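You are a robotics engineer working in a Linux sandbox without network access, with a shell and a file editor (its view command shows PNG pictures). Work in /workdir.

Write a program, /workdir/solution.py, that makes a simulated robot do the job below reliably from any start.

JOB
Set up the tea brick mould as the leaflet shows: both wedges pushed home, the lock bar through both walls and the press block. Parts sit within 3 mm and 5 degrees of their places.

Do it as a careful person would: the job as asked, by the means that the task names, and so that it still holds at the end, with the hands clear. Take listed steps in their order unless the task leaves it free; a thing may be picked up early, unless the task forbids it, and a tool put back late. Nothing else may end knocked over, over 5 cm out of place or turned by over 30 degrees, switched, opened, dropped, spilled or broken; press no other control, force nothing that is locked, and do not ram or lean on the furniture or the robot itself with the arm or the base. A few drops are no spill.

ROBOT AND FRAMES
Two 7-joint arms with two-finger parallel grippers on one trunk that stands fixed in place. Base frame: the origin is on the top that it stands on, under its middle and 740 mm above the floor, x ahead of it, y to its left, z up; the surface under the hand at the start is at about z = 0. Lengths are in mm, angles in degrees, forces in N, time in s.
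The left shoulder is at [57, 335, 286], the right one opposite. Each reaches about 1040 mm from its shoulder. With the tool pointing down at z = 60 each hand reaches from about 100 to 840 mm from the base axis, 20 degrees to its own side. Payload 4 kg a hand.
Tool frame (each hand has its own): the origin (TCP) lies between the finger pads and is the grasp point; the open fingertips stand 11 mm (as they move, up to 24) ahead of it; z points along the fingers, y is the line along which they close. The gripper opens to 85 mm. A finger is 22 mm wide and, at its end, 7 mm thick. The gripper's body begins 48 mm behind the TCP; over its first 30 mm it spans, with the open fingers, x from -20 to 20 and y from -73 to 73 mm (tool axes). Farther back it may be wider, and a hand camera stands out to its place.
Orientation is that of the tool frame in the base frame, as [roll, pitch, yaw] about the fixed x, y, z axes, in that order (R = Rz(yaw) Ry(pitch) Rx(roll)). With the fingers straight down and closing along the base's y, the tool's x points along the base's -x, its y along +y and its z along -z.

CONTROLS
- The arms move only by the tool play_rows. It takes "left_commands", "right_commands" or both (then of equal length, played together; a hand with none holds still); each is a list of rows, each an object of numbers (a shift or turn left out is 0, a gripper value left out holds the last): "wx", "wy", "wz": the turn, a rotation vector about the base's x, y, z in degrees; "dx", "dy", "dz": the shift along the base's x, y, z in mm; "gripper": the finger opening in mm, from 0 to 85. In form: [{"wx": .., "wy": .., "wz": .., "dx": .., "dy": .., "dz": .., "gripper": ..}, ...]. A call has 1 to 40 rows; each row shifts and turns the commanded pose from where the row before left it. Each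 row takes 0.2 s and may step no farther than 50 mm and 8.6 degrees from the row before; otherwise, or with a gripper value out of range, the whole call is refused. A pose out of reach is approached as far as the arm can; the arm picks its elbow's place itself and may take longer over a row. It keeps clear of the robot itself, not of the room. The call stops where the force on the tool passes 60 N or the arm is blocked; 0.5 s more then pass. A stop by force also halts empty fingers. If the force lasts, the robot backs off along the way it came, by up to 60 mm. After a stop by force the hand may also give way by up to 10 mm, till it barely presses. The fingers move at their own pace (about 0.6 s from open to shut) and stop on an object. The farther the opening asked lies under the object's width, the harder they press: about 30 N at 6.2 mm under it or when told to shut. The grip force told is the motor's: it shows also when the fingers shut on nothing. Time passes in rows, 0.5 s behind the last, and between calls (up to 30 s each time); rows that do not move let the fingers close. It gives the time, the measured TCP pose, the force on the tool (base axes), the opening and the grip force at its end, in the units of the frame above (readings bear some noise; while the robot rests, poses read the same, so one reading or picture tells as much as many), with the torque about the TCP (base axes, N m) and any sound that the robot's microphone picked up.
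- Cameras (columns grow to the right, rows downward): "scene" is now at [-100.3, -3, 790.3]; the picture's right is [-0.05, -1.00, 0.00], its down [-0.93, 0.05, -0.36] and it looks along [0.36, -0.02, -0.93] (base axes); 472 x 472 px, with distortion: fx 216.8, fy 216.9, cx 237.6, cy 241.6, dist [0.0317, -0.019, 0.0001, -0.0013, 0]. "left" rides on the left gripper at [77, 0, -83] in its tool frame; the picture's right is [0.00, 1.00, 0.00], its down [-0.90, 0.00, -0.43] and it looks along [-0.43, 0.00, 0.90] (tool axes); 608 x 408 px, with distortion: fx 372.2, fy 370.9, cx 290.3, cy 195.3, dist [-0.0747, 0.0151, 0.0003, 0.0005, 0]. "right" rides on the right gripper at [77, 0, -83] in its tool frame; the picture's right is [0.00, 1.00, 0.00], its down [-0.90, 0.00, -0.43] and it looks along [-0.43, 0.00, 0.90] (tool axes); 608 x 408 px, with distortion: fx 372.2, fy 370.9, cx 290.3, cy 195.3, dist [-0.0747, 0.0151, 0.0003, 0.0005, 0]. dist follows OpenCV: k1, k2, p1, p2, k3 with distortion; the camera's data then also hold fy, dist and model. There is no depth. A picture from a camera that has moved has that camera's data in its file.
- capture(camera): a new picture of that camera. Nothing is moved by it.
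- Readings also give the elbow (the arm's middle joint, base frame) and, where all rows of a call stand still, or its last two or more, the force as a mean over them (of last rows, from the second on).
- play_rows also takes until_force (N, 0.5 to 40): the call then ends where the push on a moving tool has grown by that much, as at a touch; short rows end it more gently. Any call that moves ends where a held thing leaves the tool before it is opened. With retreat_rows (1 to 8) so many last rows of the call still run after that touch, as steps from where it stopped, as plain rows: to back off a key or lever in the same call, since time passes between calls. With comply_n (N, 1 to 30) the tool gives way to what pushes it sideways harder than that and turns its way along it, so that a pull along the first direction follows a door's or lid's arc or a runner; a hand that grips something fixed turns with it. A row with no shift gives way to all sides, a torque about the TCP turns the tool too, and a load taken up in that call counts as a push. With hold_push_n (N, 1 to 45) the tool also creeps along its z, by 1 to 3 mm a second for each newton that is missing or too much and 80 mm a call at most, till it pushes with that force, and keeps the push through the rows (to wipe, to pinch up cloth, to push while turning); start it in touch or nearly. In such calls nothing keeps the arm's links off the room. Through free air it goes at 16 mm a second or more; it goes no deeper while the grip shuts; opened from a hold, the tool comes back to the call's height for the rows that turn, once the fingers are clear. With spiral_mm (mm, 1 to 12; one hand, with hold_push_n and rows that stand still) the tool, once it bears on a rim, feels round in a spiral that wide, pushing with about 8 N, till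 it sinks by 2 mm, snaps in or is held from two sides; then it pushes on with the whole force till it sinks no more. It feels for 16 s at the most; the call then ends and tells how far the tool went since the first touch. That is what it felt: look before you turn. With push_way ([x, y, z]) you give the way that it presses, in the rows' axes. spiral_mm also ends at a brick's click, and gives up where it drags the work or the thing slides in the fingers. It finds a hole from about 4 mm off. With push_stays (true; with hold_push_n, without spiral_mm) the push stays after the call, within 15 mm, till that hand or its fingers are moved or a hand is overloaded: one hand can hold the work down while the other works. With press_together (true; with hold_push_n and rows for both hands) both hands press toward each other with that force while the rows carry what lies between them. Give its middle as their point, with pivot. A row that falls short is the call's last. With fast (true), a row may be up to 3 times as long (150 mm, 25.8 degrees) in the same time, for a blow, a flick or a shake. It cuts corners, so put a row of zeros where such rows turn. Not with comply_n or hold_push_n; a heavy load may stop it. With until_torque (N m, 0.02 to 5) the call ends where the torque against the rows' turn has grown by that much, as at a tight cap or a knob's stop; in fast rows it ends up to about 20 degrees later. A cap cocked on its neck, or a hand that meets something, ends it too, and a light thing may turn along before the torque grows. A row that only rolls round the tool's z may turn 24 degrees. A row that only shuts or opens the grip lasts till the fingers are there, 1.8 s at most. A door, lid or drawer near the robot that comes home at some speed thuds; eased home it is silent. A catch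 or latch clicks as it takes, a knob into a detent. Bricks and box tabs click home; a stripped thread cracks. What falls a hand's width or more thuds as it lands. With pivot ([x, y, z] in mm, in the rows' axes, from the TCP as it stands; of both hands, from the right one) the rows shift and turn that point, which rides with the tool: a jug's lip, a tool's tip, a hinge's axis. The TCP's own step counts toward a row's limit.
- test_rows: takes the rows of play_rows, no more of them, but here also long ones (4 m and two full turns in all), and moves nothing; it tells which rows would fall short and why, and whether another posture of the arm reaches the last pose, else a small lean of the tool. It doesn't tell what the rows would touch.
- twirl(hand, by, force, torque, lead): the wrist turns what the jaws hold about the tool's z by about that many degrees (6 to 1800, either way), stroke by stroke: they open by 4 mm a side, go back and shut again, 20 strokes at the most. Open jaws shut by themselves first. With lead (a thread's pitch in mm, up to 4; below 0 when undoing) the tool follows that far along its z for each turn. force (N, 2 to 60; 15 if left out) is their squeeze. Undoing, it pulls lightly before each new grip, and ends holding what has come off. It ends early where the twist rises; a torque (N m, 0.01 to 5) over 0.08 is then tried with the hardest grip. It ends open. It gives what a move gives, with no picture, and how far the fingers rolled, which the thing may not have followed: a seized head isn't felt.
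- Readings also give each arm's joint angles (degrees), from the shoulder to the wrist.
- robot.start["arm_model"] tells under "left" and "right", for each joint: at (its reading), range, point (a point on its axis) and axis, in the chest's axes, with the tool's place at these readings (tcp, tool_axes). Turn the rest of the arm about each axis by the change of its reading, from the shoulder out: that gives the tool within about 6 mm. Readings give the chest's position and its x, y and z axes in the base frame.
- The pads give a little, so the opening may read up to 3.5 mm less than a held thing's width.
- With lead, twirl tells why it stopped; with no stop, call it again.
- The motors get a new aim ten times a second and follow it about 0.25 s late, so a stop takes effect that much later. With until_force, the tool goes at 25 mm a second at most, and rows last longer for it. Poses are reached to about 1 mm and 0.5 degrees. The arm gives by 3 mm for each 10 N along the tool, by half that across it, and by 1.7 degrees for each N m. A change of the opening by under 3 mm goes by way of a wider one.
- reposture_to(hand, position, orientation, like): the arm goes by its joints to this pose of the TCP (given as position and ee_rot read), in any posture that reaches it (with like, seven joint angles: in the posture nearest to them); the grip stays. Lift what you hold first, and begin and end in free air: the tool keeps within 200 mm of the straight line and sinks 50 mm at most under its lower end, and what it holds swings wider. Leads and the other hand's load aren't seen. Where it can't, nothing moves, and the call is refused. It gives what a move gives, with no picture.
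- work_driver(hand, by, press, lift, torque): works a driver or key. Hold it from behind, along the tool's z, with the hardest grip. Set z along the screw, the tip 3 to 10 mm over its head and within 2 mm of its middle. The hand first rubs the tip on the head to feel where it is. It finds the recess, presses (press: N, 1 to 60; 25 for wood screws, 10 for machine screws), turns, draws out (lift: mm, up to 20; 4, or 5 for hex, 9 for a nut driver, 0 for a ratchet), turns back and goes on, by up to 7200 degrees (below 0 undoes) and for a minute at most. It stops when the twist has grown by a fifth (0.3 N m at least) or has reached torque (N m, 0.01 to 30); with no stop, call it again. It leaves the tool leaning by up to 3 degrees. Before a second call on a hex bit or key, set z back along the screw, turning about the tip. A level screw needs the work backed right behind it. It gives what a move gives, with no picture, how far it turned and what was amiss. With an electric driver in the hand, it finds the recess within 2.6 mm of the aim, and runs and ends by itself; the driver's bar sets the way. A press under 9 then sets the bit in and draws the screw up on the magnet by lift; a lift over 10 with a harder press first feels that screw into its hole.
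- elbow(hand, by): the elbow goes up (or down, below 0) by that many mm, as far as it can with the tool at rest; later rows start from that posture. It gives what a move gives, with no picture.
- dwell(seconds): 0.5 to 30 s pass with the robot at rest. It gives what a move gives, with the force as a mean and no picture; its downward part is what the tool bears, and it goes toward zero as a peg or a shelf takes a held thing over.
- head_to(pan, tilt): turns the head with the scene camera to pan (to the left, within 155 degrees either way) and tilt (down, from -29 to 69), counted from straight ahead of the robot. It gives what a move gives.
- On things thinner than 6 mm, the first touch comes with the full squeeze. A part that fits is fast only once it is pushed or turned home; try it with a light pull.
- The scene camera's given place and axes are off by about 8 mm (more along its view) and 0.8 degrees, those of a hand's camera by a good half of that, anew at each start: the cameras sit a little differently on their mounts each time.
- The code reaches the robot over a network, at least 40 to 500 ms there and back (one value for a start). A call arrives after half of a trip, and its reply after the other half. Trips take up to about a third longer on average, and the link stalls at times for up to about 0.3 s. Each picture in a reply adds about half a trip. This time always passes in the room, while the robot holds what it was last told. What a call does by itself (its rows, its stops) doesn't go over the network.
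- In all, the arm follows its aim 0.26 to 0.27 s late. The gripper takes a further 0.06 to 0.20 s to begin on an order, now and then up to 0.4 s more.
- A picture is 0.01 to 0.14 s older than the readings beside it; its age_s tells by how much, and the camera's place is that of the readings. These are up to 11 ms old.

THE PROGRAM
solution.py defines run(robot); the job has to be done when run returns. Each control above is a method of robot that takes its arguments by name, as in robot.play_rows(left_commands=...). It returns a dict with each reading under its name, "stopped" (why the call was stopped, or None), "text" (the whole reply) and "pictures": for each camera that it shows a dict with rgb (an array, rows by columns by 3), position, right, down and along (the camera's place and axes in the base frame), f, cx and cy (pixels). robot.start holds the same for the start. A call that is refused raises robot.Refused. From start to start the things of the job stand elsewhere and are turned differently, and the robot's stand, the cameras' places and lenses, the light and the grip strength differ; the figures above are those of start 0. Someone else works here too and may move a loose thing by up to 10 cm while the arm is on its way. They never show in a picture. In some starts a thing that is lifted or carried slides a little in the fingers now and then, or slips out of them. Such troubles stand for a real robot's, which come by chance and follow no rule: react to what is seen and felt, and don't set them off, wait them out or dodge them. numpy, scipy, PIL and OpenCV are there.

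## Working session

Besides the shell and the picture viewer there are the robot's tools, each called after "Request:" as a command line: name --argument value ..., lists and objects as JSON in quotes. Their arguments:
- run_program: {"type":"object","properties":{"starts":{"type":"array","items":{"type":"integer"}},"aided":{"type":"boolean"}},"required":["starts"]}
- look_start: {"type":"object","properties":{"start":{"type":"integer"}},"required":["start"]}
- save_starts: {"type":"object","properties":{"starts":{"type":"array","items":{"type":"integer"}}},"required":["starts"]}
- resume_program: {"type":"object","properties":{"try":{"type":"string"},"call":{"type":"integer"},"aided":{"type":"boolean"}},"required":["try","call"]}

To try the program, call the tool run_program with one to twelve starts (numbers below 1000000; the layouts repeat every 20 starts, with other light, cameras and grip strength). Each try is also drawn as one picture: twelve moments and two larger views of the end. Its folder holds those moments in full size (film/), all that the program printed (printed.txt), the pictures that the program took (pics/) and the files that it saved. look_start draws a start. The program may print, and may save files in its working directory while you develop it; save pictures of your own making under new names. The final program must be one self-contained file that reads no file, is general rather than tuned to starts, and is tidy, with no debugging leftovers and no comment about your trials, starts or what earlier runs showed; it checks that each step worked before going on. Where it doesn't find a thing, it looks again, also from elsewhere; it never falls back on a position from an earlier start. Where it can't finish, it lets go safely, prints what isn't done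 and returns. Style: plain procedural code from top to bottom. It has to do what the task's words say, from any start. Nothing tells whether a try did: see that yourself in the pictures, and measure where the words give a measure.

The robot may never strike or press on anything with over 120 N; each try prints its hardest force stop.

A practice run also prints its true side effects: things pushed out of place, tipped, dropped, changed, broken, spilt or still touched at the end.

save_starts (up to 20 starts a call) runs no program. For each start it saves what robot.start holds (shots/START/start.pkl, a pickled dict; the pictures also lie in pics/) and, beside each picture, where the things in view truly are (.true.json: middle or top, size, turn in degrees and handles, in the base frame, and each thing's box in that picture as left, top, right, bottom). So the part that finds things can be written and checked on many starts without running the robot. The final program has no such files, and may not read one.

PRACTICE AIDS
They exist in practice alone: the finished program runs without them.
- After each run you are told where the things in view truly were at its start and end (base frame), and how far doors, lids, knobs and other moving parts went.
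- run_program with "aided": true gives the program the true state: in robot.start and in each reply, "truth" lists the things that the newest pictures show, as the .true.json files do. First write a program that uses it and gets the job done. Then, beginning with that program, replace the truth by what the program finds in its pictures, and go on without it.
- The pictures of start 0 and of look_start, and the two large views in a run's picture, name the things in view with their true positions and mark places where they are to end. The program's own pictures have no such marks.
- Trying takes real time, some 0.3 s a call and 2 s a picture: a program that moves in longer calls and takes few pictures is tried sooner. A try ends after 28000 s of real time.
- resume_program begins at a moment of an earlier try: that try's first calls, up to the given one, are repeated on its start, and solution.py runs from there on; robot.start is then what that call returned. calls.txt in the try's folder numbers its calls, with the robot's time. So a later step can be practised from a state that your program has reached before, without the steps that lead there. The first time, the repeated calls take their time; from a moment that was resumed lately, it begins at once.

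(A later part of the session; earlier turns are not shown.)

```bash
cd /workdir && rm -rf dev/src_v9 && cp -r src dev/src_v9 && grep -v "swing\|line_to\|travel\|set_fingers" runs/040_start221/log.txt | grep -n "lock bar\|look_again\|real time" | cut -c1-170 | sed -n '1,30p'; grep -h "real time" runs/040*/log.txt; grep -v "swing\|line_to\|travel" runs/040_start229/log.txt | tail -12 | cut -c1-200
```

```text
11:      lock bar [428.7   8.3  -0.2  -0.   -0.   93.1] 0.77[array([ 0.8,  2.4, -5.6, -0.4, -0.5, -0. ]), array([ 5.2, -2.7, -7.8, -0.3,  0.2, -0. ])]
73:[253 780s] look_again 
76:      lock bar [429.1   7.7  -0.2  -0.   -0.   93.1] 0.75
115:[337 985s] next_carry ==== lock bar left grip [ 20.    0.   26.7 180.   -0.  180. ] roll 0 op 26 cost 1.5 seat 0
116:[340 1005s] fit_either_way lock bar 0.88 [428.5   8.3  -0.2  -0.    0.   93. ]
119:[346 1026s] carry SETBACK the lock bar slipped out of the fingers
121:[505 1605s] look_again 
124:[654 2162s] look_again 
127:[815 2767s] look_again 
130:[963 3337s] look_again 
133:[1124 3940s] look_again 
136:[1273 4513s] look_again 
139:[1433 5105s] look_again 
142:[1590 5699s] look_again 
145:[1747 6291s] look_again 
147:[1749 6311s] real time 4809.396970033646 cpu 1151.746303097 MB 461
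[1749 6311s] real time 4809.396970033646 cpu 1151.746303097 MB 461
[540 1578s] real time 1423.0812785625458 cpu 282.513297233 MB 416
[378 1051s] real time 979.1573565006256 cpu 136.270210015 MB 406
[307 827s] real time 849.8917088508606 cpu 116.606186745 MB 223
[293 740s] real time 725.2514333724976 cpu 98.910545877 MB 217
[402 1101s] real time 956.0122630596161 cpu 156.533850891 MB 398
[464 1243s] real time 1156.664642572403 cpu 206.627695545 MB 423
[278 739s] real time 753.9462020397186 cpu 102.389699721 MB 218
[368 1005s] real time 890.310045003891 cpu 126.385007008 MB 411
[308 859s] real time 897.8236458301544 cpu 137.09363493 MB 217
[520 1526s] check_mould 0.88 bed [330.3   8.9   5.8] we[ 0.5 -0.1 -0.   0.  -0.   0.4] pr[-0.7  0.4 -0.  -0.1  0.   0. ]
[522 1530s]    !! play_rows touch [0.3, 2.6, -0.6] []
[526 1542s] set_fingers 16.9 -> 17.0 grip 0.1 F [0.2, 0.8, 0.0]
[527 1546s] carry True
[529 1548s] check_mould 0.83 bed [330.9   8.5   5.9] pr[-0.9  0.2 -0.  -0.   0.  -0. ] lo[-37.4  -0.4   2.9   0.    0.    0.5]
[529 1548s] check_seat lock bar 0.82 colour 0.55 [-38.8  -0.4   2.9   0.    0.    0.6]
[533 1556s] set_fingers 0.0 -> 9.9 grip 42.8 F [-0.1, 0.1, -0.1]
[535 1562s] set_fingers 17.9 -> 18.2 grip 0.0 F [0.0, -0.1, -0.1]
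[537 1566s] check_mould 0.88 bed [330.3   9.    5.9] pr[-0.2  0.4 -0.   0.2 -0.  -0.2] lo[0.5 0.3 2.9 0.  0.1 0.3]
[537 1566s] check_seat lock bar 0.60 colour 0.40 [0.6 0.3 2.9 0.  0.1 0.3]
[537 1566s] centre_bar done
[540 1578s] real time 1423.0812785625458 cpu 282.513297233 MB 416
```

```bash
cd /workdir && ls src dev && wc -l src/*.py && grep -n "overexposed" src/*.py && grep -n "MOST_ATTEMPTS" src/*.py
```

```text
dev:
_exp.py
_resume.py
col.pkl
data.py
debug.py
ed.py
ends.py
expo.py
fallen_cases.pkl
g1.py
geo.py
handlook.py
kin.py
lib0.py
m1.pkl
m2.pkl
m2.py
measure.py
mkresume.py
one_part.py
pull.py
rest.py
sheet.py
show.py
slips.py
sol_020.py
sol_021.py
solution_v7_clean.py
src_v1
src_v2
src_v3
src_v4
src_v5
src_v6
src_v7
src_v8
src_v9
stress.py
stress2.py
survey_fit.pkl
t1.py
t10.py
t11.py
t12.py
t13.py
t14.py
t15.py
t16.py
t17.py
t18.py
t19.py
t2.py
t20.py
t21.py
t22.py
t23.py
t24.py
t25.py
t26.py
t27.py
t28.py
t29.py
t3.py
t30.py
t4.py
t5.py
t6.py
t7.py
t8.py
t9.py
w1.py
w2.py
x_bar.py
x_drag.py
x_self.py

src:
a_shapes.py
b_fit.py
c_find.py
d_arm.py
e_survey.py
f_plan.py
g_steps.py
  235 src/a_shapes.py
  180 src/b_fit.py
  275 src/c_find.py
  282 src/d_arm.py
  183 src/e_survey.py
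  243 src/f_plan.py
  377 src/g_steps.py
 1775 total
src/b_fit.py:14:                distortion=np.array(picture['dist'], float), overexposed=np.median(smooth) > 235)
src/c_find.py:143:    for view in (view for view in views if not view['overexposed']):
src/e_survey.py:38:        STATE['overexposed'][hand] = views[-1]['overexposed']
src/f_plan.py:123:        misses, poor_sight = failures(hand, tools), 6 * STATE['overexposed'][hand]
src/g_steps.py:361:                dropped=set(), overexposed={}, failed={hand: [] for hand in HANDS}, aim={hand: np.eye(4) for hand in HANDS})
src/g_steps.py:303:MOST_ATTEMPTS = 10
src/g_steps.py:371:        if setbacks.count(parts_done()) == MOST_ATTEMPTS:
```

```bash
cd /workdir && cat src/e_survey.py
```

```text
# ---------------------------------------------------------------- looking around

WANTED = {'bed': 1, 'press block': 1, 'long wall': 2, 'plate': 1, 'short wall': 2, 'wedge': 2, 'lock bar': 1}
ORDER = ('plate', 'long wall', 'long wall', 'short wall', 'short wall', 'wedge', 'wedge', 'press block', 'lock bar')
IN_SEAT = (0.5, 0.5, 0.1, 0.3, 0.1, 0.4)
SURVEYS = ([(330, 450), (440, 220), (330, 150)], [(450, 120), (450, 400), (280, 680)], [(230, 30), (380, 580), (400, 280)])


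def the_bed():
    return STATE['things'][0]


def seated(kind):
    return [part for part in the_bed()['parts'] if part['kind'] == kind]


def parts_done():
    return len(the_bed()['parts']) if STATE['things'] else 0


def next_kind():
    return (*ORDER, None)[parts_done()]


def overhead_pose(x, y):
    """The tool pose from which the hand's camera looks almost straight down from high above that spot."""
    return frame(x, y, 520, pitch=-20) @ DOWN @ frame(*-NOMINAL_MOUNT[:3, 3])


def survey(spots):
    views = []
    for hand in HANDS:
        if tool_of(HANDS[hand == 'left'])[1, 3] * SIDE[hand] > -400:
            make_way_for(hand)
        for x, y in spots:
            travel(hand, overhead_pose(x, y * SIDE[hand]), 85)
            views.append(look(hand))
        STATE['overexposed'][hand] = views[-1]['overexposed']
    return views


def viewpoints(hand, target, count):
    """Up to `count` reachable tool poses that see the target from close by and from different sides."""
    around = obstacles(hand)
    options = []
    for distance, pitch, yaw in itertools.product((240, 320, 420), (0, -20, 15, -40), range(0, 360, 15)):
        camera = frame(*target, yaw, pitch) @ DOWN @ moved(NOMINAL_MOUNT, -NOMINAL_MOUNT[:3, 3]) @ frame(z=-distance)
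        pose = camera @ inv(NOMINAL_MOUNT)
        if leeway(hand, pose) > 4 and clearance(pose, 85, around) > 25:
            options.append((distance / 4 + abs(pitch), yaw, pose))
    chosen = []
    while options and len(chosen) < count:
        costs = [cost - min([abs(wrap(yaw - other[1])) for other in chosen] + [120]) for cost, yaw, _ in options]
        chosen.append(options[np.argmin(costs)])
        options = [option for option in options if abs(wrap(option[1] - chosen[-1][1])) > 25]
    return sorted((pose for _, _, pose in chosen), key=lambda pose: joints_for(hand, pose)[6])


def look_around(spot, count):
    """Close pictures of a spot from several sides, by each hand in turn."""
    for hand in HANDS[::-1]:
        make_way_for(hand)
        for pose in viewpoints(hand, spot, count):
            if route(hand, pose, 85):
                travel(hand, pose, 85)
                yield look(hand)


def calibrate(bed, views):
    """Find how the hand cameras sit on their mounts, by looking at the bed from several sides."""
    fit(views, [bed], ON_TABLE, reach=14, calibrate=True)
    close = []
    for view in look_around(centre_of(bed), 4):
        close.append(view)
        fit(views + close, [bed], ON_TABLE, reach=30, calibrate=True)
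    if min((agreement([view], bed) for view in close), default=0) < 0.5:
        raise Setback('the pictures of the bed do not agree')
    return close


def missing_parts():
    known = [thing['kind'] for thing in STATE['things']]
    return [kind for kind, count in WANTED.items() for _ in range(count - known.count(kind))]


def find_fallen(views, kind):
    """A part that lies anyhow, or None: find its colour over the mat, then look there from several sides."""
    cells = lattice((-60, -840, 3), (700, 840, 130), 6)
    mat = ndimage.binary_closing(STATE['bare'], np.ones((45, 45)))
    votes = sum(colour_votes(view, kind, STATE['things'], cells) for view in views)
    votes = ndimage.gaussian_filter(np.maximum(votes, 0) ** 2, 1.5) * np.exp(-norm(cells - centre_of(the_bed()), axis=3) / 300)
    votes[~mat[tuple(((cells - FLOOR_PLAN[0, 0]) // CELL).astype(int).T[:2])].T] = 0
    for post in (*SHOULDERS.values(), np.zeros(3)):
        votes[norm((cells - post)[..., :2], axis=3) < 65] = 0
    for _ in range(5 if kind == next_kind() else 2):
        spot = cells.reshape(-1, 3)[votes.argmax()]
        votes[norm(cells - spot, axis=3) < 60] = 0
        close = list(look_around(spot, 3))
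        if close and (thing := find_anyhow(close, kind, STATE['things'], spot)):
            return thing
    return None


def find_parts(views):
    """Find the loose parts: first those that stand as they did, with more pictures while any is missing, then the others."""
    for spots in (*SURVEYS[1:], None):
        for kind in missing_parts():
            if kind not in STATE['dropped'] and (thing := find(views, kind, STATE['things'])):
                STATE['things'].append(thing)
        if spots and missing_parts():
            views += survey(spots)
    map_table(views)
    for kind in missing_parts():
        if thing := find_in_seat(views, kind) or find_fallen(views, kind):
            STATE['things'].append(thing)
    map_strangers()


def first_look():
    """Find the bed, calibrate the hand cameras on it, and find the parts."""
    STATE.update(things=[], mount={hand: NOMINAL_MOUNT for hand in HANDS})
    views, beds = [], []
    for spots in SURVEYS:
        if not beds:
            views += survey(spots)
            map_table(views)
            beds = [bed for view in views if (bed := find([view], 'bed', [], least=0.45))]
    if not beds:
        raise Setback('the bed is not to be seen')
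    STATE['things'] = [dict(max(beds, key=lambda bed: bed['score']), parts=[])]
    close = calibrate(the_bed(), views)
    find_parts(views)
    fit(views + close, STATE['things'], ON_TABLE, widths=(3, 2, 1.5), calibrate=True)
    STATE['calibrated'] = True


def find_mould(views):
    """Find the bed again, with the parts that sit in it; tell whether it is there."""
    bed, results = the_bed(), []
    rough = [pose for view in views for _, pose in guesses(view, 'bed', [])]
    last = bed['pose']
    for pose in [last, *rough, *(pose @ frame(yaw=180) for pose in rough)]:
        put(bed, pose)
        fit(views, [bed], ON_TABLE, bed['parts'], reach=8)
        mould = [bed, *bed['parts']]
        score = np.mean([agreement(views, thing, mould) for thing in mould]) * min(1, agreement(views, bed, mould) / 0.55)
        results.append((score - norm(difference(last, bed['pose'])[1]) / 3000, bed['pose']))
    score, pose = max(results, key=lambda result: result[0])
    put(bed, pose if score > 0.4 else last)
    return score > 0.4


def check_seat(views, part):
    """Measure a part that should be in its seat, or the bar along its holes; tell how well the pictures bear that out."""
    spread = (5, 0.5, 0.1, 0.1, 0.1, 0.4) if part['kind'] == 'lock bar' else IN_SEAT
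    fit(views, [part], spread, STATE['things'], axes=part['pose'], widths=(4, 2, 1.5))
    return agreement(views, part, STATE['things']) * min(1, own_colour(views, part, STATE['things']) / 0.3)


def find_in_seat(views, kind):
    """The part that is next in turn, now added to the mould, if it has come to rest in its seat after all; else None."""
    if kind != next_kind():
        return None
    outs = range(-64, 65, 4) if kind == 'lock bar' else (0,)
    trials = [dict(kind=kind, seat=goal['seat'], pose=goal['pose'] @ frame(out)) for goal in seats_for(kind)[:4] for out in outs]
    scores = [check_seat(views, trial) for trial in trials]
    if max(scores) < 0.6:
        return None
    the_bed()['parts'].append(trials[np.argmax(scores)])
    return the_bed()['parts'][-1]


def look_again():
    """After a setback nothing is taken for granted: find the mould and all loose parts afresh."""
    views = survey(SURVEYS[0])
    for spots in SURVEYS[1:]:
        if find_mould(views):
            break
        views += survey(spots)
    STATE['things'] = [the_bed(), *the_bed()['parts']]
    find_parts(views)
```

```bash
cd /workdir && cat src/c_find.py && cat dev/t20.py && cat dev/t30.py && ls runs/040_start221 && nproc
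```

```text
# ---------------------------------------------------------------- finding things by colour and outline

# Colour against the mat's, in logarithms: the range of red over blue, of green over both, and of brightness.
COLOURS = {'mat': ((-0.09, 0.09), (-0.03, 0.025), (-1.0, 0.22)),
           'paper': ((0.14, 0.45), (-0.05, 0.04), (0.05, 1.2)),
           'bed': ((0.05, 0.36), (0.035, 0.12), (-1.6, -0.1)),
           'plate': ((0.55, 1.25), (0.115, 0.24), (-0.7, 0.8)),
           'long wall': ((0.4, 1.0), (-0.035, 0.035), (-1.3, 0.3)),
           'short wall': ((0.4, 1.0), (-0.035, 0.035), (-1.3, 0.3)),
           'wedge': ((0.1, 0.95), (-0.17, -0.045), (-1.7, 0.3)),
           'press block': ((0.45, 1.0), (0.04, 0.115), (-0.8, 0.6)),
           'lock bar': ((0.14, 0.45), (-0.04, 0.03), (-0.4, 1.0))}
CELL = 5
FLOOR_PLAN = np.stack(np.meshgrid(np.arange(-100, 760, CELL), np.arange(-1000, 1000, CELL), [TABLE], indexing='ij'), -1)[:, :, 0]


def colour_share(view, name):
    """For each pixel, from 0 to 1, how well it has the named colour. The bluest large area is the mat."""
    if 'tones' not in view:
        red, green, blue = np.log(view['image'] + 4).transpose(2, 0, 1)
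        tones = np.stack([red - blue, green - (red + blue) / 2, green], -1)
        lit = tones[green > np.log(70)]
        mat = lit[abs(lit[:, 0] - np.percentile(lit[:, 0], 15)) < 0.06]
        view['tones'] = (tones - np.median(mat, axis=0)).astype(np.float16)
    if name not in view:
        low, high = np.transpose(COLOURS[name])
        beyond = np.maximum(low - view['tones'], view['tones'] - high) / (0.06, 0.015, 0.15)
        view[name] = np.clip(1 - beyond.max(2), 0, 1).astype(np.float16)
    return view[name].astype(np.float32)


def point_at(view, pixel, height):
    """The point at that height which the camera sees at the pixel."""
    flat = cv2.undistortPoints(np.array([[(pixel - view['middle']) / view['focal']]]), np.eye(3), view['distortion'])
    camera = camera_of(view)
    sight = camera[:3, :3] @ [*flat[0, 0], 1]
    return camera[:3, 3] + sight * (height - camera[2, 3]) / sight[2]


def outline(view, thing, corner, size):
    """Masks of the thing and of a ring around it, in a window of the picture."""
    mask = np.zeros(size, np.uint8)
    pixels = project(view, apply(thing['pose'], SHAPES[thing['kind']]['corners'])) - corner
    for solid in np.round(pixels * 16).astype(np.int32).reshape(-1, 8, 2):
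        cv2.fillConvexPoly(mask, cv2.convexHull(solid), 1, shift=4)
    return mask, cv2.dilate(mask, np.ones((9, 9), np.uint8)) - mask


def best_outline(view, likeness, kind, pixel, yaws):
    """Near the pixel, the yaw and pixel at which the outline of an upright part fits best, and how well."""
    shape = SHAPES[kind]
    place = point_at(view, pixel, shape['centre'][2])
    scale = view['focal'][0] / (camera_of(view)[2, 3] - 60)
    radius = int(scale * 1.1 * shape['radius']) + 6
    slack = radius // 3
    u, v = np.clip(pixel, 0, np.array(likeness.shape[::-1]) - 1)
    window = np.pad(likeness, radius + slack)[v:, u:][:2 * (radius + slack) + 1, :2 * (radius + slack) + 1]
    results = []
    for yaw in yaws:
        thing = dict(kind=kind, pose=frame(*place[:2], 0, yaw) @ shape['rests'][0])
        mask, ring = outline(view, thing, pixel - radius, (2 * radius + 1,) * 2)
        pattern = (mask / (mask.sum() + 1) - 0.7 * ring / (ring.sum() + 1)).astype(np.float32)
        _, score, _, shift = cv2.minMaxLoc(cv2.matchTemplate(window, pattern, cv2.TM_CCORR))
        results.append((score, yaw, np.add((u - slack, v - slack), shift)))
    return max(results, key=lambda result: result[0])


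def guesses(view, kind, known):
    """Rough poses, with their merit, at which that kind of part may stand on a patch of its colour."""
    shape = SHAPES[kind]
    colour = colour_share(view, kind)
    likeness = (colour + 1 - colour_share(view, 'mat')) / 2
    for thing in known:
        colour[outline(view, thing, (0, 0), colour.shape)[0] > 0] = 0
    patches = (cv2.GaussianBlur(colour, (0, 0), 3 if kind == 'bed' else 1.2) > 0.45).astype(np.uint8)
    _, _, stats, middles = cv2.connectedComponentsWithStats(patches)
    size = np.sort(np.ptp(shape['corners'], axis=0)) * view['focal'][0] / camera_of(view)[2, 3]
    fitting = (stats[:, 4] > 0.35 * size[0] * size[2]) & (stats[:, 2:4].max(1) < 2.5 * norm(size))
    found = []
    for middle in middles[1:][fitting[1:]]:
        score, yaw, pixel = best_outline(view, likeness, kind, middle.astype(int), range(0, 360, 12))
        if score > 0.35:
            score, yaw, pixel = best_outline(view, likeness, kind, pixel, range(yaw - 9, yaw + 10, 3))
            x, y, _ = point_at(view, pixel, shape['centre'][2])
            found.append((score, frame(x, y, 0, yaw) @ shape['rests'][0]))
    return found


def looks_right(views, thing):
    """How well, in its best picture, a thing has its own colour inside its outline and the mat around it."""
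    best = 0
    for view in views:
        if in_picture(view, project(view, centre_of(thing)[None]))[0]:
            mask, ring = outline(view, thing, (0, 0), view['image'].shape[:2])
            own, around = (colour_share(view, name)[area > 0].sum() / (area.sum() + 1)
                           for name, area in ((thing['kind'], mask), ('mat', ring)))
            best = max(best, min(1, own / 0.5) * min(1, around / 0.7) ** 2)
    return best


def own_colour(views, thing, others):
    """The share of a thing's visible surface that has its own colour, in its best picture."""
    points, best = surface_of(thing), 0
    for view in views:
        lifted = points + 0.5 * unit(camera_of(view)[:3, 3] - points)
        u, v = np.round(project(view, lifted[in_sight(view, [thing, *without(others, thing)], lifted)])).astype(int).T
        best = max(best, colour_share(view, thing['kind'])[v, u].sum() / (len(u) + 3))
    return best


def fit_either_way(views, thing, others, reach=0):
    """Fit a thing that stands on the table, also turned by half a turn if its two sides differ; tell how well it agrees.

    The evidence for the way it faces adds up from one look to the next.
    """
    results, others = [], without(others, thing)
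    for yaw in (0, 180) if thing['kind'] in ('long wall', 'wedge') else (0,):
        trial = dict(thing, pose=thing['pose'] @ frame(yaw=yaw))
        fit(views, [trial], ON_TABLE, others, reach=reach)
        results.append((evidence(views, trial, others) + (0 if yaw else thing['facing']), trial['pose']))
    thing['pose'] = max(results, key=lambda result: result[0])[1]
    thing['facing'] = np.ptp([result[0] for result in results])
    return agreement(views, thing, others)


def find(views, kind, known, least=0.58):
    """A thing of that kind that stands free on the mat and is not among the known ones; None if there is none."""
    rough = sorted((guess for view in views for guess in guesses(view, kind, known)), key=lambda guess: -guess[0])
    found = []
    for _, pose in rough[:20]:
        thing = dict(kind=kind, pose=pose, facing=0)
        if not any(overlaps(thing, other) for other in known):
            thing['score'] = fit_either_way(views, thing, known) * looks_right(views, thing)
            found.append(thing)
    found = [thing for thing in found if thing['score'] > least and not any(overlaps(thing, other) for other in known)]
    return max(found, key=lambda thing: thing['score'], default=None)


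def map_table(views):
    """Note where the mat is bare, and put the shape of a tent card behind the front edge of every leaflet."""
    cells = FLOOR_PLAN.reshape(-1, 3)
    bare, paper = np.zeros((2, *FLOOR_PLAN.shape[:2]), bool)
    for view in (view for view in views if not view['overexposed']):
        pixels = project(view, cells)
        seen = in_picture(view, pixels).reshape(bare.shape)
        pixels = pixels.reshape(*bare.shape, 2)
        bare |= seen & (sample(colour_share(view, 'mat'), pixels) > 0.6)
        paper |= seen & (sample(colour_share(view, 'paper'), pixels) > 0.6)
    wider_than_a_part = ndimage.binary_opening(~bare, np.ones((15, 15)))
    paper = cv2.morphologyEx(paper.astype(np.uint8), cv2.MORPH_CLOSE, np.ones((13, 13), np.uint8))
    paper = cv2.morphologyEx(paper & wider_than_a_part, cv2.MORPH_OPEN, np.ones((7, 13), np.uint8))
    paper[FLOOR_PLAN[..., 0] < 300] = 0
    columns = np.flatnonzero(paper.any(0))[::2]
    feet = FLOOR_PLAN[paper.argmax(0)[columns], columns] - (CELL / 2, 0, 0)
    tent = np.vstack([np.linspace((0, 0, 0), (138, 0, 276), 24), np.linspace((165, 0, 276), (200, 0, 0), 12)])
    STATE.update(bare=bare, leaflets=(feet[:, None] + tent).reshape(-1, 3))


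def map_strangers():
    """Note where the mat is covered by something other than the known things."""
    known = np.vstack([surface_of(thing) for thing in STATE['things']])
    covered = FLOOR_PLAN[ndimage.binary_opening(~STATE['bare'], np.ones((3, 3)))][:, :2]
    STATE['occupied'] = covered[KDTree(known[:, :2]).query(covered)[0] > 30]


# ---------------------------------------------------------------- finding a part that has fallen

def lattice(low, high, spacing):
    return np.stack(np.meshgrid(*map(np.arange, low, high, [spacing] * 3), indexing='ij'), -1)


def colour_votes(view, kind, known, cells):
    """For each cell of space, from -1 to 1, how well the picture shows an unknown part of that kind there."""
    colour = colour_share(view, kind)
    fresh = np.ones(colour.shape, bool)
    for thing in known:
        if COLOURS[thing['kind']] == COLOURS[kind]:
            fresh &= outline(view, thing, (0, 0), colour.shape)[0] == 0
    size = np.sort(np.ptp(SHAPES[kind]['corners'], axis=0)) * view['focal'][0] / (camera_of(view)[2, 3] - 100)
    _, patches, stats, _ = cv2.connectedComponentsWithStats((fresh & (colour > 0.5)).astype(np.uint8))
    fresh &= (patches == 0) | (stats[patches, 4] < 3 * size[1] * size[2])
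    by_pixel = colour * np.where(fresh, 2, 1.1) - 1
    votes = np.zeros(cells.shape[:3], np.float32)
    for layer, points in zip(votes, cells.reshape(len(cells), -1, 3)):
        seen = in_sight(view, known, points)
        u, v = np.round(project(view, points[seen])).astype(int).T
        layer.flat[seen] = by_pixel[v, u]
    return votes


def skin(kind, random):
    """Random points just under the surface of a part, from its centre, and the outward normals there."""
    shape = SHAPES[kind]
    points = random.uniform(shape['corners'].min(0), shape['corners'].max(0), (3000, 3))
    normals = sum(np.outer(~inside(kind, points + 2 * way), way) for way in [*np.eye(3), *-np.eye(3)])
    keep = np.flatnonzero(inside(kind, points) & normals.any(1))[:150]
    return points[keep] - shape['centre'], normals[keep]


def likely_poses(views, kind, known, spot):
    """Poses near a spot in which a part covers most of its colour, the best first: random ones climb, and the worst drop out."""
    random, shape = np.random.default_rng(0), SHAPES[kind]
    reach = 1.3 * shape['radius'] + 30
    cells = lattice((*spot[:2] - reach, TABLE - 2), spot + reach, 3)
    votes = np.stack([colour_votes(view, kind, known, cells) for view in views], -1)
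    votes[[0, -1]] = votes[:, [0, -1]] = votes[:, :, [0, -1]] = -2
    for thing in known:
        for layer, points in zip(votes, apply(inv(thing['pose']), cells)):
            layer[inside(thing['kind'], points.reshape(-1, 3), 1).reshape(layer.shape[:2])] = -2
    points, normals = skin(kind, random)
    sights = unit(np.array([camera_of(view)[:3, 3] - spot for view in views]))
    chances = np.maximum(votes.mean(3).ravel(), 1e-4) ** 2
    places = random.choice(cells.reshape(-1, 3), 5000, p=chances / chances.sum())
    turns, merits = Rotation.random(len(places), random).as_matrix(), np.full(len(places), -np.inf)
    for stride in np.geomspace(20, 1, 100):
        new_places = places + random.normal(0, stride / 3, places.shape)
        new_turns = Rotation.from_rotvec(random.normal(0, stride, places.shape), degrees=True).as_matrix() @ turns
        filled = (new_places[:, None] + points @ new_turns.swapaxes(1, 2) - cells[0, 0, 0]) / 3
        x, y, z = np.clip(filled + 0.5, 0, np.array(cells.shape[:3]) - 1).astype(int).transpose(2, 0, 1)
        new_merits = (votes[x, y, z] * abs(normals @ (sights @ new_turns).swapaxes(1, 2))).sum((1, 2))
        better = new_merits > merits
        places[better], turns[better], merits[better] = new_places[better], new_turns[better], new_merits[better]
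        keep = np.argsort(-merits)[:int(0.965 * len(merits))]
        places, turns, merits = places[keep], turns[keep], merits[keep]
    poses = np.tile(np.eye(4), (len(places), 1, 1))
    poses[:, :3, :3], poses[:, :3, 3] = turns, places - turns @ shape['centre']
    return poses


def turned_over(kind):
    """The turns of a part, in its own frame, after which it fills about the same box."""
    corners = SHAPES[kind]['corners']
    size, middle = np.ptp(corners, axis=0), frame(*(corners.min(0) + corners.max(0)) / 2)
    return [moved(middle, 0, turn.as_rotvec(degrees=True)) @ inv(middle) for turn in Rotation.create_group('O')
            if abs(abs(turn.apply(size)) - size).max() < 3]


def free_fits(views, kind, known, poses):
    """Fit a part freely from each of these poses."""
    for pose in poses:
        thing = dict(kind=kind, pose=pose, facing=8)
        fit(views, [thing], ADRIFT, known, widths=(8, 5, 3, 2, 1.5))
        yield thing


def level_fits(views, thing, known):
    """Fit a part with one of its axes held level, as it is when an edge rests on the table. Shade can feign a tilt."""
    centre = frame(*centre_of(thing))
    for x, y, z in thing['pose'][:3, :3].T:
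        if abs(z) < 0.5:
            heading = frame(yaw=np.degrees(np.arctan2(y, x)))
            trial = dict(thing, pose=moved(centre, 0, np.degrees(np.arcsin(z)) * heading[:3, 1]) @ inv(centre) @ thing['pose'])
            fit(views, [trial], (10, 10, 10, 15, 0.01, 15), known, axes=heading)
            yield trial


def find_anyhow(views, kind, known, spot):
    """The part of that kind near a spot, however it lies and whatever it rests on; None if there is none."""
    def merit(thing):
        return evidence(views, thing, known) * min(1, own_colour(views, thing, known) / 0.5)

    poses = []
    for pose in likely_poses(views, kind, known, spot):
        if all(max(map(norm, difference(pose, other))) > 8 for other in poses):
            poses.append(pose)
    thing = max(free_fits(views, kind, known, poses[:25]), key=merit)
    poses = [thing['pose'] @ turn for turn in turned_over(kind)]
    if kind in ('short wall', 'lock bar'):  # alike on all sides, so whichever side is up is the top
        poses = [max(poses, key=lambda pose: pose[2, 2])]
    thing = max(free_fits(views, kind, known, poses), key=merit)
    thing = max([thing, *level_fits(views, thing, known)], key=merit)
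    thing['score'] = agreement(views, thing, known) * min(1, own_colour(views, thing, known) / 0.3)
    return thing if thing['score'] > 0.6 and evidence(views, thing, known) > 30 else None


exec(open('/workdir/dev/data.py').read())
import warnings, json, glob, os; warnings.simplefilter('ignore')
from PIL import Image
np.set_printoptions(precision=1, suppress=True, linewidth=200)
def six(T): return np.r_[T[:3, 3], Rotation.from_matrix(T[:3, :3]).as_euler('xyz', degrees=True)]
OFF={'left':np.array([1.25,-1.05,-0.4]),'right':np.array([-0.2,0,0.])}
def load_views(run, a, b, opening=85):
    out=[]
    for f in sorted(glob.glob(f'/workdir/runs/{run}/pics/*.png')):
        n,hand=os.path.basename(f)[:-4].split('_')
        if a<=int(n)<=b and hand!='scene':
            j=json.load(open(f[:-4]+'.json')); cam=np.eye(4); cam[:3,:3]=Rotation.from_matrix(np.transpose([j['right'],j['down'],j['along']])).as_matrix(); cam[:3,3]=j['position']
            out.append(dict(make_view(dict(j,rgb=np.array(Image.open(f).convert('RGB'))),hand,moved(cam@inv(NOMINAL_MOUNT),-OFF[hand]),opening),n=int(n)))
    return out
if __name__=='__main__':
    R='034_start217'
    STATE.update(things=[], mount={hand: NOMINAL_MOUNT for hand in HANDS}, dropped=set(), failed={h:[] for h in HANDS})
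    views=load_views(R,1,16); map_table(views)
    beds=[bed for view in views if (bed := find([view], 'bed', [], least=0.45))]
    bed=dict(max(beds, key=lambda bed: bed['score']), parts=[]); STATE['things']=[bed]
    fit(views, [bed], ON_TABLE, reach=14, calibrate=True); close=[]
    for v in load_views(R,17,44):
        close.append(v); fit(views + close, [bed], ON_TABLE, reach=30, calibrate=True)
    for kind in missing_parts():
        if (thing := find(views, kind, STATE['things'])): STATE['things'].append(thing)
    fit(views + close, STATE['things'], ON_TABLE, widths=(3, 2, 1.5), calibrate=True)
    for t in STATE['things']: print(t['kind'],six(t['pose']))
    STATE['things']=[bed]
    for kind in ORDER[:-1]:
        g=seats_for(kind)[0]; bed['parts'].append(dict(kind=kind,seat=g['seat'],pose=g['pose']))
    STATE['things']+=bed['parts']
    pickle.dump(dict(STATE),open('/tmp/s217.pkl','wb'))
exec(open('/workdir/dev/t20.py').read().split("if __name__")[0])
LEAF={0:(544,60,-90),1:(555,-46,-92),2:(598,-72,-88),3:(594,459,-87),4:(580,55,-83),5:(598,-107,-90),6:(595,45,-91),7:(544,60,-90),8:(568,-145,-97),9:(575,37,-85),10:(592,165,-89),11:(581,-6,-91),12:(594,10,-90),13:(565,-113,-89),14:(600,-119,-90),15:(538,-47,-92),16:(600,-53,-92),17:(561,-72,-87),18:(544,65,-88),19:(487,142,-89)}
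if not os.path.exists('/tmp/first4.pkl'):
    out={}
    for f in sorted(glob.glob('runs/0[23]*/views.pkl')):
        D=pickle.load(open(f,'rb')); n=int(f.split('start')[1].split('/')[0]); ks=[k for k in D['states'] if isinstance(k,int)]
        if D['views'] and D['views'][0]['n']<9 and ks and int(f[5:8])>=24:
            vs=[v for v in D['views'] if v['n']<=min(ks) and abs(v['tool'][2,3]-415.7)<2]
            for v in vs:
                if v['pic']['rgb'].ndim==3: v['pic']['rgb']=cv2.imencode('.jpg',v['pic']['rgb'],[1,97])[1]
            out[n]=(D['state']['mount'],vs,D['states'][min(ks)]['things'])
    pickle.dump(out,open('/tmp/first4.pkl','wb'))
for n,(m,vs,things) in sorted(pickle.load(open('/tmp/first4.pkl','rb')).items(),key=lambda kv:(kv[0]%20,kv[0])):
    STATE['mount']=m
    map_table([make_view(dict(v['pic'],rgb=cv2.imdecode(v['pic']['rgb'],1)),v['hand'],v['tool'],v['opening']) for v in vs])
    x,y,a=LEAF[n%20]; foot=apply(frame(x,y,0,a+90),np.linspace((-96.5,-210,0),(-96.5,210,0),43)); L=STATE['leaflets']; L=L[L[:,2]<1]
    d=KDTree(L[:,:2]).query(foot[:,:2])[0] if len(L) else np.full(43,999)
    front=L[::2]; own=np.vstack([surface_of(t) for t in things]); gap=KDTree(own[:,:2]).query(front[:,:2])[0].min() if len(L) else 0
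    print(f'{n}({len(vs)}) miss {d.max():.0f} gap {gap:.0f}',end='; ' )
calls.txt
film
film.png
log.txt
pics
printed.txt
solution.py
views.pkl
2
```

```bash
cd /workdir && cat src/b_fit.py && sed -n 295,377p src/g_steps.py && cat dev/debug.py
```

```text
# ---------------------------------------------------------------- measuring by edges

NOMINAL_MOUNT = frame(76.9, 0, -83, pitch=-25.5) @ frame(yaw=90)
ON_TABLE = (20, 20, 0.02, 0.01, 0.01, 20)
ADRIFT = (10, 10, 10, 15, 15, 15)


def make_view(picture, hand, tool, opening):
    rgb = np.asarray(picture['rgb'], np.float32)
    smooth = cv2.GaussianBlur(rgb, (0, 0), 0.7)
    grain = np.median(norm(smooth[:, 1:] - smooth[:, :-1], axis=2))
    return dict(hand=hand, tool=tool, opening=opening, image=smooth, faint=max(2.0, 1.6 * grain),
                focal=np.array([picture['f'], picture['fy']]), middle=np.array([picture['cx'], picture['cy']]),
                distortion=np.array(picture['dist'], float), overexposed=np.median(smooth) > 235)


def camera_of(view):
    return view['tool'] @ STATE['mount'][view['hand']]


def project(view, points):
    """Pixel positions of points of the base frame; far outside the picture for those behind the camera."""
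    local = apply(inv(camera_of(view)), points)
    x, y = np.clip(local[:, :2] / np.maximum(local[:, 2:], 1), -1.5, 1.5).T
    k1, k2, p1, p2, k3 = view['distortion']
    r = x * x + y * y
    radial = 1 + r * (k1 + r * (k2 + r * k3))
    bent = np.stack([x * radial + 2 * p1 * x * y + p2 * (r + 2 * x * x),
                     y * radial + 2 * p2 * x * y + p1 * (r + 2 * y * y)], 1)
    return bent * view['focal'] + view['middle']


def in_picture(view, pixels, border=5):
    return ((pixels > border) & (pixels < np.array(view['image'].shape[1::-1]) - 1 - border)).all(1)


def sample(image, pixels):
    pixels = pixels.astype(np.float32)
    return cv2.remap(image, pixels[..., 0], pixels[..., 1], cv2.INTER_CUBIC, borderMode=cv2.BORDER_REPLICATE)


def hidden(planes, pose, eye, points):
    """Which points lie behind a shape, seen from the eye."""
    normals, offsets = planes
    eye, points = apply(inv(pose), eye), apply(inv(pose), points)
    rates = normals @ (points - eye).T
    crossings = (offsets - normals @ eye)[..., None] / np.where(abs(rates) < 1e-9, 1e-9, rates)
    enter = np.where(rates < 0, crossings, 0).max(1, initial=0)
    leave = np.where(rates < 0, 1, crossings).min(1, initial=1)
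    return (enter < leave).any(0)


def behind_fingers(view, points):
    grown = hand_boxes(view['opening'])[:7] + [-1.5, 1.5, -1, 2, -1, 1.5]
    planes = face_planes(mirrored(1, [box(*limits) for limits in grown]))
    return hidden(planes, view['tool'], camera_of(view)[:3, 3], points)


def in_sight(view, things, points):
    """The indices of those points that neither the fingers nor the things hide from the camera."""
    eye = camera_of(view)[:3, 3]
    sights = unit(points - eye)
    seen = in_picture(view, project(view, points))
    seen[seen] = ~behind_fingers(view, points[seen])
    for thing in things:
        shape, way = SHAPES[thing['kind']], centre_of(thing) - eye
        near = seen & (way @ way - (sights @ way) ** 2 < shape['radius'] ** 2)
        if near.any():
            seen[near] = ~hidden(shape['planes'], thing['pose'], eye, points[near])
    return np.flatnonzero(seen)


def visible_edges(view, thing, others):
    """The thing's edge points that the camera can see: base position, pixel, and the pixel direction across."""
    points, ways, outs = SHAPES[thing['kind']]['edges']
    keep = in_sight(view, [thing, *without(others, thing)], apply(thing['pose'], points + 0.1 * outs))
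    world = apply(thing['pose'], points[keep])
    pixels = project(view, world)
    along = unit(project(view, apply(thing['pose'], points[keep] + ways[keep])) - pixels)
    return world, pixels, along[:, ::-1] * [1, -1]


def nearest_edges(view, pixels, across, width):
    """Look across each expected edge for a real one: its offset in pixels, and how clear it is (0 to 1)."""
    steps = np.arange(-width - 1.5, width + 1.51, 0.5)
    lines = pixels[:, None] + steps[:, None] * across[:, None]
    along = (across[:, ::-1] * [1, -1])[:, None]
    profile = np.mean([sample(view['image'], lines + shift * along) for shift in (-1.5, 0, 1.5)], axis=0)
    slope = norm(profile[:, 2:] - profile[:, :-2], axis=2)
    before, here, after = slope[:, :-2], slope[:, 1:-1], slope[:, 2:]
    steps = steps[2:-2]
    merit = np.where((here >= before) & (here > after), np.sqrt(here) * np.exp(-0.5 * (steps / width) ** 2), 0)
    best = np.arange(len(merit)), merit.argmax(1)
    bend = np.minimum(before[best] - 2 * here[best] + after[best], -1e-6)
    offsets = steps[best[1]] + np.clip(0.25 * (before[best] - after[best]) / bend, -0.5, 0.5)
    return offsets, np.clip((here[best] / view['faint'] - 1) / 2, 0, 1) * (merit[best] > 0)


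def best_shift(view, pixels, across, reach):
    """The shift of up to `reach` pixels that lays most of the expected edges on real ones."""
    down, right = np.gradient(cv2.GaussianBlur(view['image'], (0, 0), 1) / view['faint'], axis=(0, 1))
    steps = np.arange(-reach, reach + 1, 2)
    shifts = np.stack(np.meshgrid(steps, steps), -1).reshape(-1, 2)
    some = slice(None, None, len(pixels) // 200 + 1)
    u, v = np.clip(pixels[some] + shifts[:, None] + 0.5, 0, np.array(view['image'].shape[1::-1]) - 1).astype(int).T
    slope = norm(right[v, u] * across[some, None, :1] + down[v, u] * across[some, None, 1:], axis=2)
    return shifts[np.argmax(np.tanh(slope / 3).mean(0) * (1 - 0.15 * norm(shifts, axis=1) / reach))]


def motion_rates(gradients, points, about):
    """How pixel offsets change with a small shift (mm) and turn (degrees) in the frame `about`."""
    turning = np.radians(np.cross(points - about[:3, 3], gradients))
    return np.hstack([gradients @ about[:3, :3], turning @ about[:3, :3]])


def small_motion(step):
    return moved(np.eye(4), step[:3], step[3:])


def fit(views, things, spread, others=(), axes=np.eye(4), widths=(5, 3, 2, 1.5), reach=0, calibrate=False):
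    """Move the things till their edges lie on those in the pictures.

    `spread` tells how far off each may be: three shifts and three turns along `axes`.
    `reach` is how many pixels away they are first sought. With `calibrate`, the mounts of the hand cameras are fitted too.
    """
    spreads = np.concatenate([spread] * len(things) + [(6, 6, 6, 1, 1, 1)] * len(HANDS))
    total = np.zeros(len(spreads))
    for width in widths:
        pivots = [moved(axes, centre_of(thing) - axes[:3, 3]) for thing in things]
        rates, offsets, weights = [np.zeros((0, len(total)))], [[]], [[]]
        for view, (index, thing) in itertools.product(views, enumerate(things)):
            world, pixels, across = visible_edges(view, thing, [*things, *without(others, *things)])
            if len(world) < 5:
                continue
            shift = best_shift(view, pixels, across, reach) if reach else np.zeros(2)
            offset, clear = nearest_edges(view, pixels + shift, across, width)
            gradients = np.stack([((project(view, world + way) - pixels) * across).sum(1) for way in np.eye(3)], 1)
            rate = np.zeros((len(world), len(total) // 6, 6))
            rate[:, index] = motion_rates(gradients, world, pivots[index])
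            if calibrate:
                rate[:, len(things) + HANDS.index(view['hand'])] = -motion_rates(gradients, world, camera_of(view))
            rates.append(rate.reshape(len(world), -1))
            offsets.append(offset + across @ shift)
            weights.append(clear)
        rates, offsets, weights = np.vstack(rates), np.concatenate(offsets), np.concatenate(weights)
        step = np.zeros(len(total))
        for scale in np.geomspace(width + reach, max(0.4, width / 5), 6):
            trust = weights / (1 + ((offsets - rates @ step) / scale) ** 2) ** 2
            step = np.linalg.solve(rates.T * trust @ rates + np.diag(spreads ** -2.0),
                                   rates.T * trust @ offsets - total / spreads ** 2)
        total, reach = total + step, 0
        step = step.reshape(-1, 6)
        for thing, pivot, change in zip(things, pivots, step):
            put(thing, pivot @ small_motion(change) @ inv(pivot) @ thing['pose'])
        for hand, change in zip(HANDS, step[len(things):]):
            STATE['mount'][hand] = STATE['mount'][hand] @ small_motion(change)


def edges_shown(views, thing, others):
    """For each expected edge point of a thing, from 0 to 1, how well the pictures show it."""
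    shown = []
    for view in views:
        world, pixels, across = visible_edges(view, thing, others)
        if len(world):
            offset, clear = nearest_edges(view, pixels, across, 1.5)
            shown.extend(np.minimum(2 * clear, 1) * np.exp(-0.5 * (offset / 0.8) ** 2))
    return np.array(shown)


def agreement(views, thing, others=()):
    """The share of a thing's expected edges that the pictures do show."""
    shown = edges_shown(views, thing, others)
    return shown.sum() / (len(shown) + 5)


def evidence(views, thing, others):
    """Edges that are there count for a pose, and those that are missing count against it."""
    return (edges_shown(views, thing, others) - 0.4).sum()


            failed.pop()
            if done:
                return
    raise Setback(f'the {kind} does not get to its seat')


# ---------------------------------------------------------------- the job

MOST_ATTEMPTS = 10


def start_high():
    for hand in HANDS:
        line_to(hand, raised(tool_of(hand), 400 - tool_of(hand)[2, 3]), 40)
    for hand in HANDS:
        swing_to(hand, overhead_pose(330, 450 * SIDE[hand]))


def free_hands():
    """Put back whatever a hand still holds, and lift both hands clear."""
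    for hand in HANDS:
        load = STATE['load'].get(hand)
        if load:
            rise(hand, max(0, 100 - load['thing']['pose'][2, 3]))
            set_down(hand, load['origin'])
        elif tool_of(hand)[2, 3] < 150 or reading(hand, 'opening') < 5:
            set_fingers(hand, reading(hand, 'opening') + 7)
            rise(hand, 70)


def lower_loads():
    """Lower whatever could not be put back till it rests on something, and let go of it there."""
    for hand in list(STATE['load']):
        line_to(hand, raised(tool_of(hand), -tool_of(hand)[2, 3]), 5, until_force=4)
        let_go(hand)
        rise(hand, 70)


def park_hands():
    for hand in HANDS:
        make_way_for(hand)


def build_mould():
    free_hands()
    if STATE['calibrated']:
        look_again()
    else:
        first_look()
    for kind in ORDER[parts_done():]:
        seat_part(kind)
    centre_bar(STATE['plan'])


def worked(step):
    """Run a step; a setback, a refused call or a measurement that has nothing to go on ends only that step."""
    try:
        step()
    except (Setback, STATE['robot'].Refused, ValueError) as setback:
        print('Setback:', setback)
        return False
    return True


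def fresh_state(robot):
    return dict(robot=robot, reply=robot.start, things=[], load={}, leaflets=np.zeros((0, 3)), calibrated=False,
                dropped=set(), overexposed={}, failed={hand: [] for hand in HANDS}, aim={hand: np.eye(4) for hand in HANDS})


def run(robot):
    build_shapes()
    STATE.update(fresh_state(robot))
    worked(start_high)
    setbacks = []
    while not worked(build_mould):
        setbacks.append(parts_done())
        if setbacks.count(parts_done()) == MOST_ATTEMPTS:
            print('Not done:', ', '.join(ORDER[parts_done():]) or 'centring the lock bar')
            break
    else:
        print('The mould is set up.')
    for step in (free_hands, lower_loads, park_hands):
        worked(step)


# ======== development only ========
import warnings; warnings.simplefilter('ignore')
import pickle, time, traceback, copy, functools
np.set_printoptions(precision=1, suppress=True, linewidth=300)
_LOG = open('log.txt', 'w'); _VIEWS = []; _N = [0]
def log(*a): print(f"[{_N[0]} {STATE['reply']['time']:.0f}s]", *a, file=_LOG, flush=True)
def _six(T): return np.r_[T[:3, 3], Rotation.from_matrix(T[:3, :3]).as_euler('xyz', degrees=True)]
def _state(): return copy.deepcopy({k: v for k, v in STATE.items() if k not in ('robot', 'reply', 'truth')})
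class _Robot:
    def __init__(self, robot): self.r = robot; self.start = robot.start; self.Refused = robot.Refused
    def __getattr__(self, name):
        def f(**kw):
            try: out = getattr(self.r, name)(**kw)
            except self.Refused as e:
                _N[0] += 1; log('   !! REFUSED', name, kw if name != 'play_rows' else '', e); raise
            _N[0] += 1
            if name == 'capture' and kw['camera'] != 'scene':
                _VIEWS.append(dict(n=_N[0], pic=dict(out['pictures'][kw['camera']], rgb=cv2.imencode('.jpg', out['pictures'][kw['camera']]['rgb'], [cv2.IMWRITE_JPEG_QUALITY, 97, cv2.IMWRITE_JPEG_SAMPLING_FACTOR, cv2.IMWRITE_JPEG_SAMPLING_FACTOR_444])[1]), hand=kw['camera'], tool=tool_of(kw['camera']), opening=reading(kw['camera'], 'opening'), truth=out.get('truth')))
                STATE['truth'] = out.get('truth')
            elif name not in ('test_rows', 'capture'):
                h = kw.get('hand') or ('left' if 'left_commands' in kw else 'right')
                extra = [l for l in out['text'].split('\n') if l.strip() and not l.startswith(('left_', 'right_', 'time', 'chest', 'head', 'truth', 'left joints', 'right joints', 'stopped in row'))]
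                st = out['stopped']
                if st and 'the force on the tool changed' in st: st = 'touch'
                if st or extra: log('   !!', name, st, out[h + '_wrist_force'], extra)
            return out
        return f
def _trace(name, show):
    fn = globals()[name]
    def g(*a, **k):
        try: r = fn(*a, **k)
        except Setback as e:
            log(name, 'SETBACK', e); raise
        s = show(r, *a, **k)
        if s: log(name, s)
        return r
    globals()[name] = g
def _snap():
    if _VIEWS: _VIEWS[-1].update(things=[dict(kind=t['kind'], pose=t['pose'].copy(), placed=not is_loose(t)) for t in STATE['things']], mount=dict(STATE['mount']))
    return ''
def _err(h, pose): return np.concatenate(difference(pose, tool_of(h)))
def _onbed(t): return _six(inv(t['seat']) @ inv(the_bed()['pose']) @ t['pose'])
def _list(): return '\n' + '\n'.join(f"      {t['kind']} {_six(t['pose'])} {t['score']:.2f}" for t in STATE['things'] if 'seat' not in t)
_trace('line_to', lambda r, h, pose, *a, **k: f"{a} {k} err {_err(h, pose)} F {reading(h, 'wrist_force')} op {reading(h, 'opening')}")
_trace('travel', lambda r, h, pose, *a, **k: f"{h} {_six(pose)} dq {np.abs(np.array(reading(h, 'joint angles')) - joints_for(h, pose)).max():.0f}")
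_trace('set_fingers', lambda r, h, o: f"{o:.1f} -> {reading(h, 'opening')} grip {reading(h, 'grip_force')} F {reading(h, 'wrist_force')}")
_trace('check_load', lambda r, h, *a: f"{r:.2f} in_hand {_six(STATE['load'][h]['in_hand'])}" + _snap())
_trace('check_mould', lambda r, *a: f"{r:.2f} bed {_six(the_bed()['pose'])[[0, 1, 5]]} " + ' '.join(f"{t['kind'][:2]}{_onbed(t)}" for t in the_bed()['parts'][-2:]) + _snap())
_trace('check_seat', lambda r, v, t: len(v) == 1 and f"{t['kind']} {r:.2f} colour {own_colour(v, t, STATE['things']):.2f} {_onbed(t)}" + _snap())
_trace('find_in_seat', lambda r, v, k: r and f"{k} parts {parts_done()}")
_trace('push_clear', lambda r, t: 'done')
_trace('centre_bar', lambda r, p: 'done')
_trace('first_look', lambda r: _list() + str([np.concatenate(difference(NOMINAL_MOUNT, STATE['mount'][h])) for h in HANDS]) + _snap())
_trace('look_again', lambda r: _list() + _snap())
_trace('find_mould', lambda r, v: f"{r} {_six(the_bed()['pose'])}")
def _planned(p, choices):
    _STATES[_N[0]] = _state(); kind = choices[0]['kind']
    if not p: return '==== NO PLAN ' + kind + str(_six(choices[0]['pose']))
    return f"==== {kind} {p['hand']} grip {_six(p['grip'])} roll {p['roll']} op {p['opening']:.0f} cost {p['cost']:.1f} " + (f"seat {p['goal']['short']}" if 'seat' in p['goal'] else f"stage {_six(p['goal']['pose'])}")
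_STATES = {}
_trace('next_carry', _planned)
_trace('pick', lambda r, p: f"{r}")
_trace('carry', lambda r, p: f"{r}")
_trace('fit_either_way', lambda r, v, t, o, reach=0: reach and f"{t['kind']} {r:.2f} {_six(t['pose'])}" + _snap())
_run = run
def run(robot):
    t0 = time.time()
    try: _run(_Robot(robot))
    except Exception:
        traceback.print_exc(file=_LOG); print('CRASH', traceback.format_exc()[-300:])
    log('real time', time.time() - t0, 'cpu', time.process_time(), 'MB', __import__('resource').getrusage(0).ru_maxrss // 1024); _LOG.close()
    pickle.dump(dict(views=_VIEWS, states=_STATES, state=_state()), open('views.pkl', 'wb'))

def middle_of(thing):
    corners = SHAPES[thing['kind']]['corners']
    return apply(thing['pose'], (corners.min(0) + corners.max(0)) / 2)
_trace('carry_aside', lambda p, t: f"==== ASIDE " + (f"{p['thing']['kind']} {p['hand']} grip {_six(p['grip'])} to {_six(p['goal']['pose'])}" if p else 'none'))
_rep = repostured
def repostured(hand, joints):
    q0, t0 = np.array(reading(hand, 'joint angles')), STATE['reply']['time']
    here = posture_at(hand, tool_of(hand))
    path = np.array([pose_for(hand, j)[:3, 3] for j in np.linspace(here, joints, 9)])
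    r = _rep(hand, joints)
    q1 = np.array(reading(hand, 'joint angles'))
    log('swing', hand, r, f"dt {STATE['reply']['time'] - t0:.1f} dq {abs(q1 - q0).max():.0f} len {norm(np.diff(path, axis=0), axis=1).sum():.0f} bulge {norm(path - np.linspace(path[0], path[-1], 9), axis=1).max():.0f} dip {path[[0, -1], 2].min() - path[:, 2].min():.0f} miss {abs(q1 - joints).max():.0f}", q1 - q0)
    return r
```

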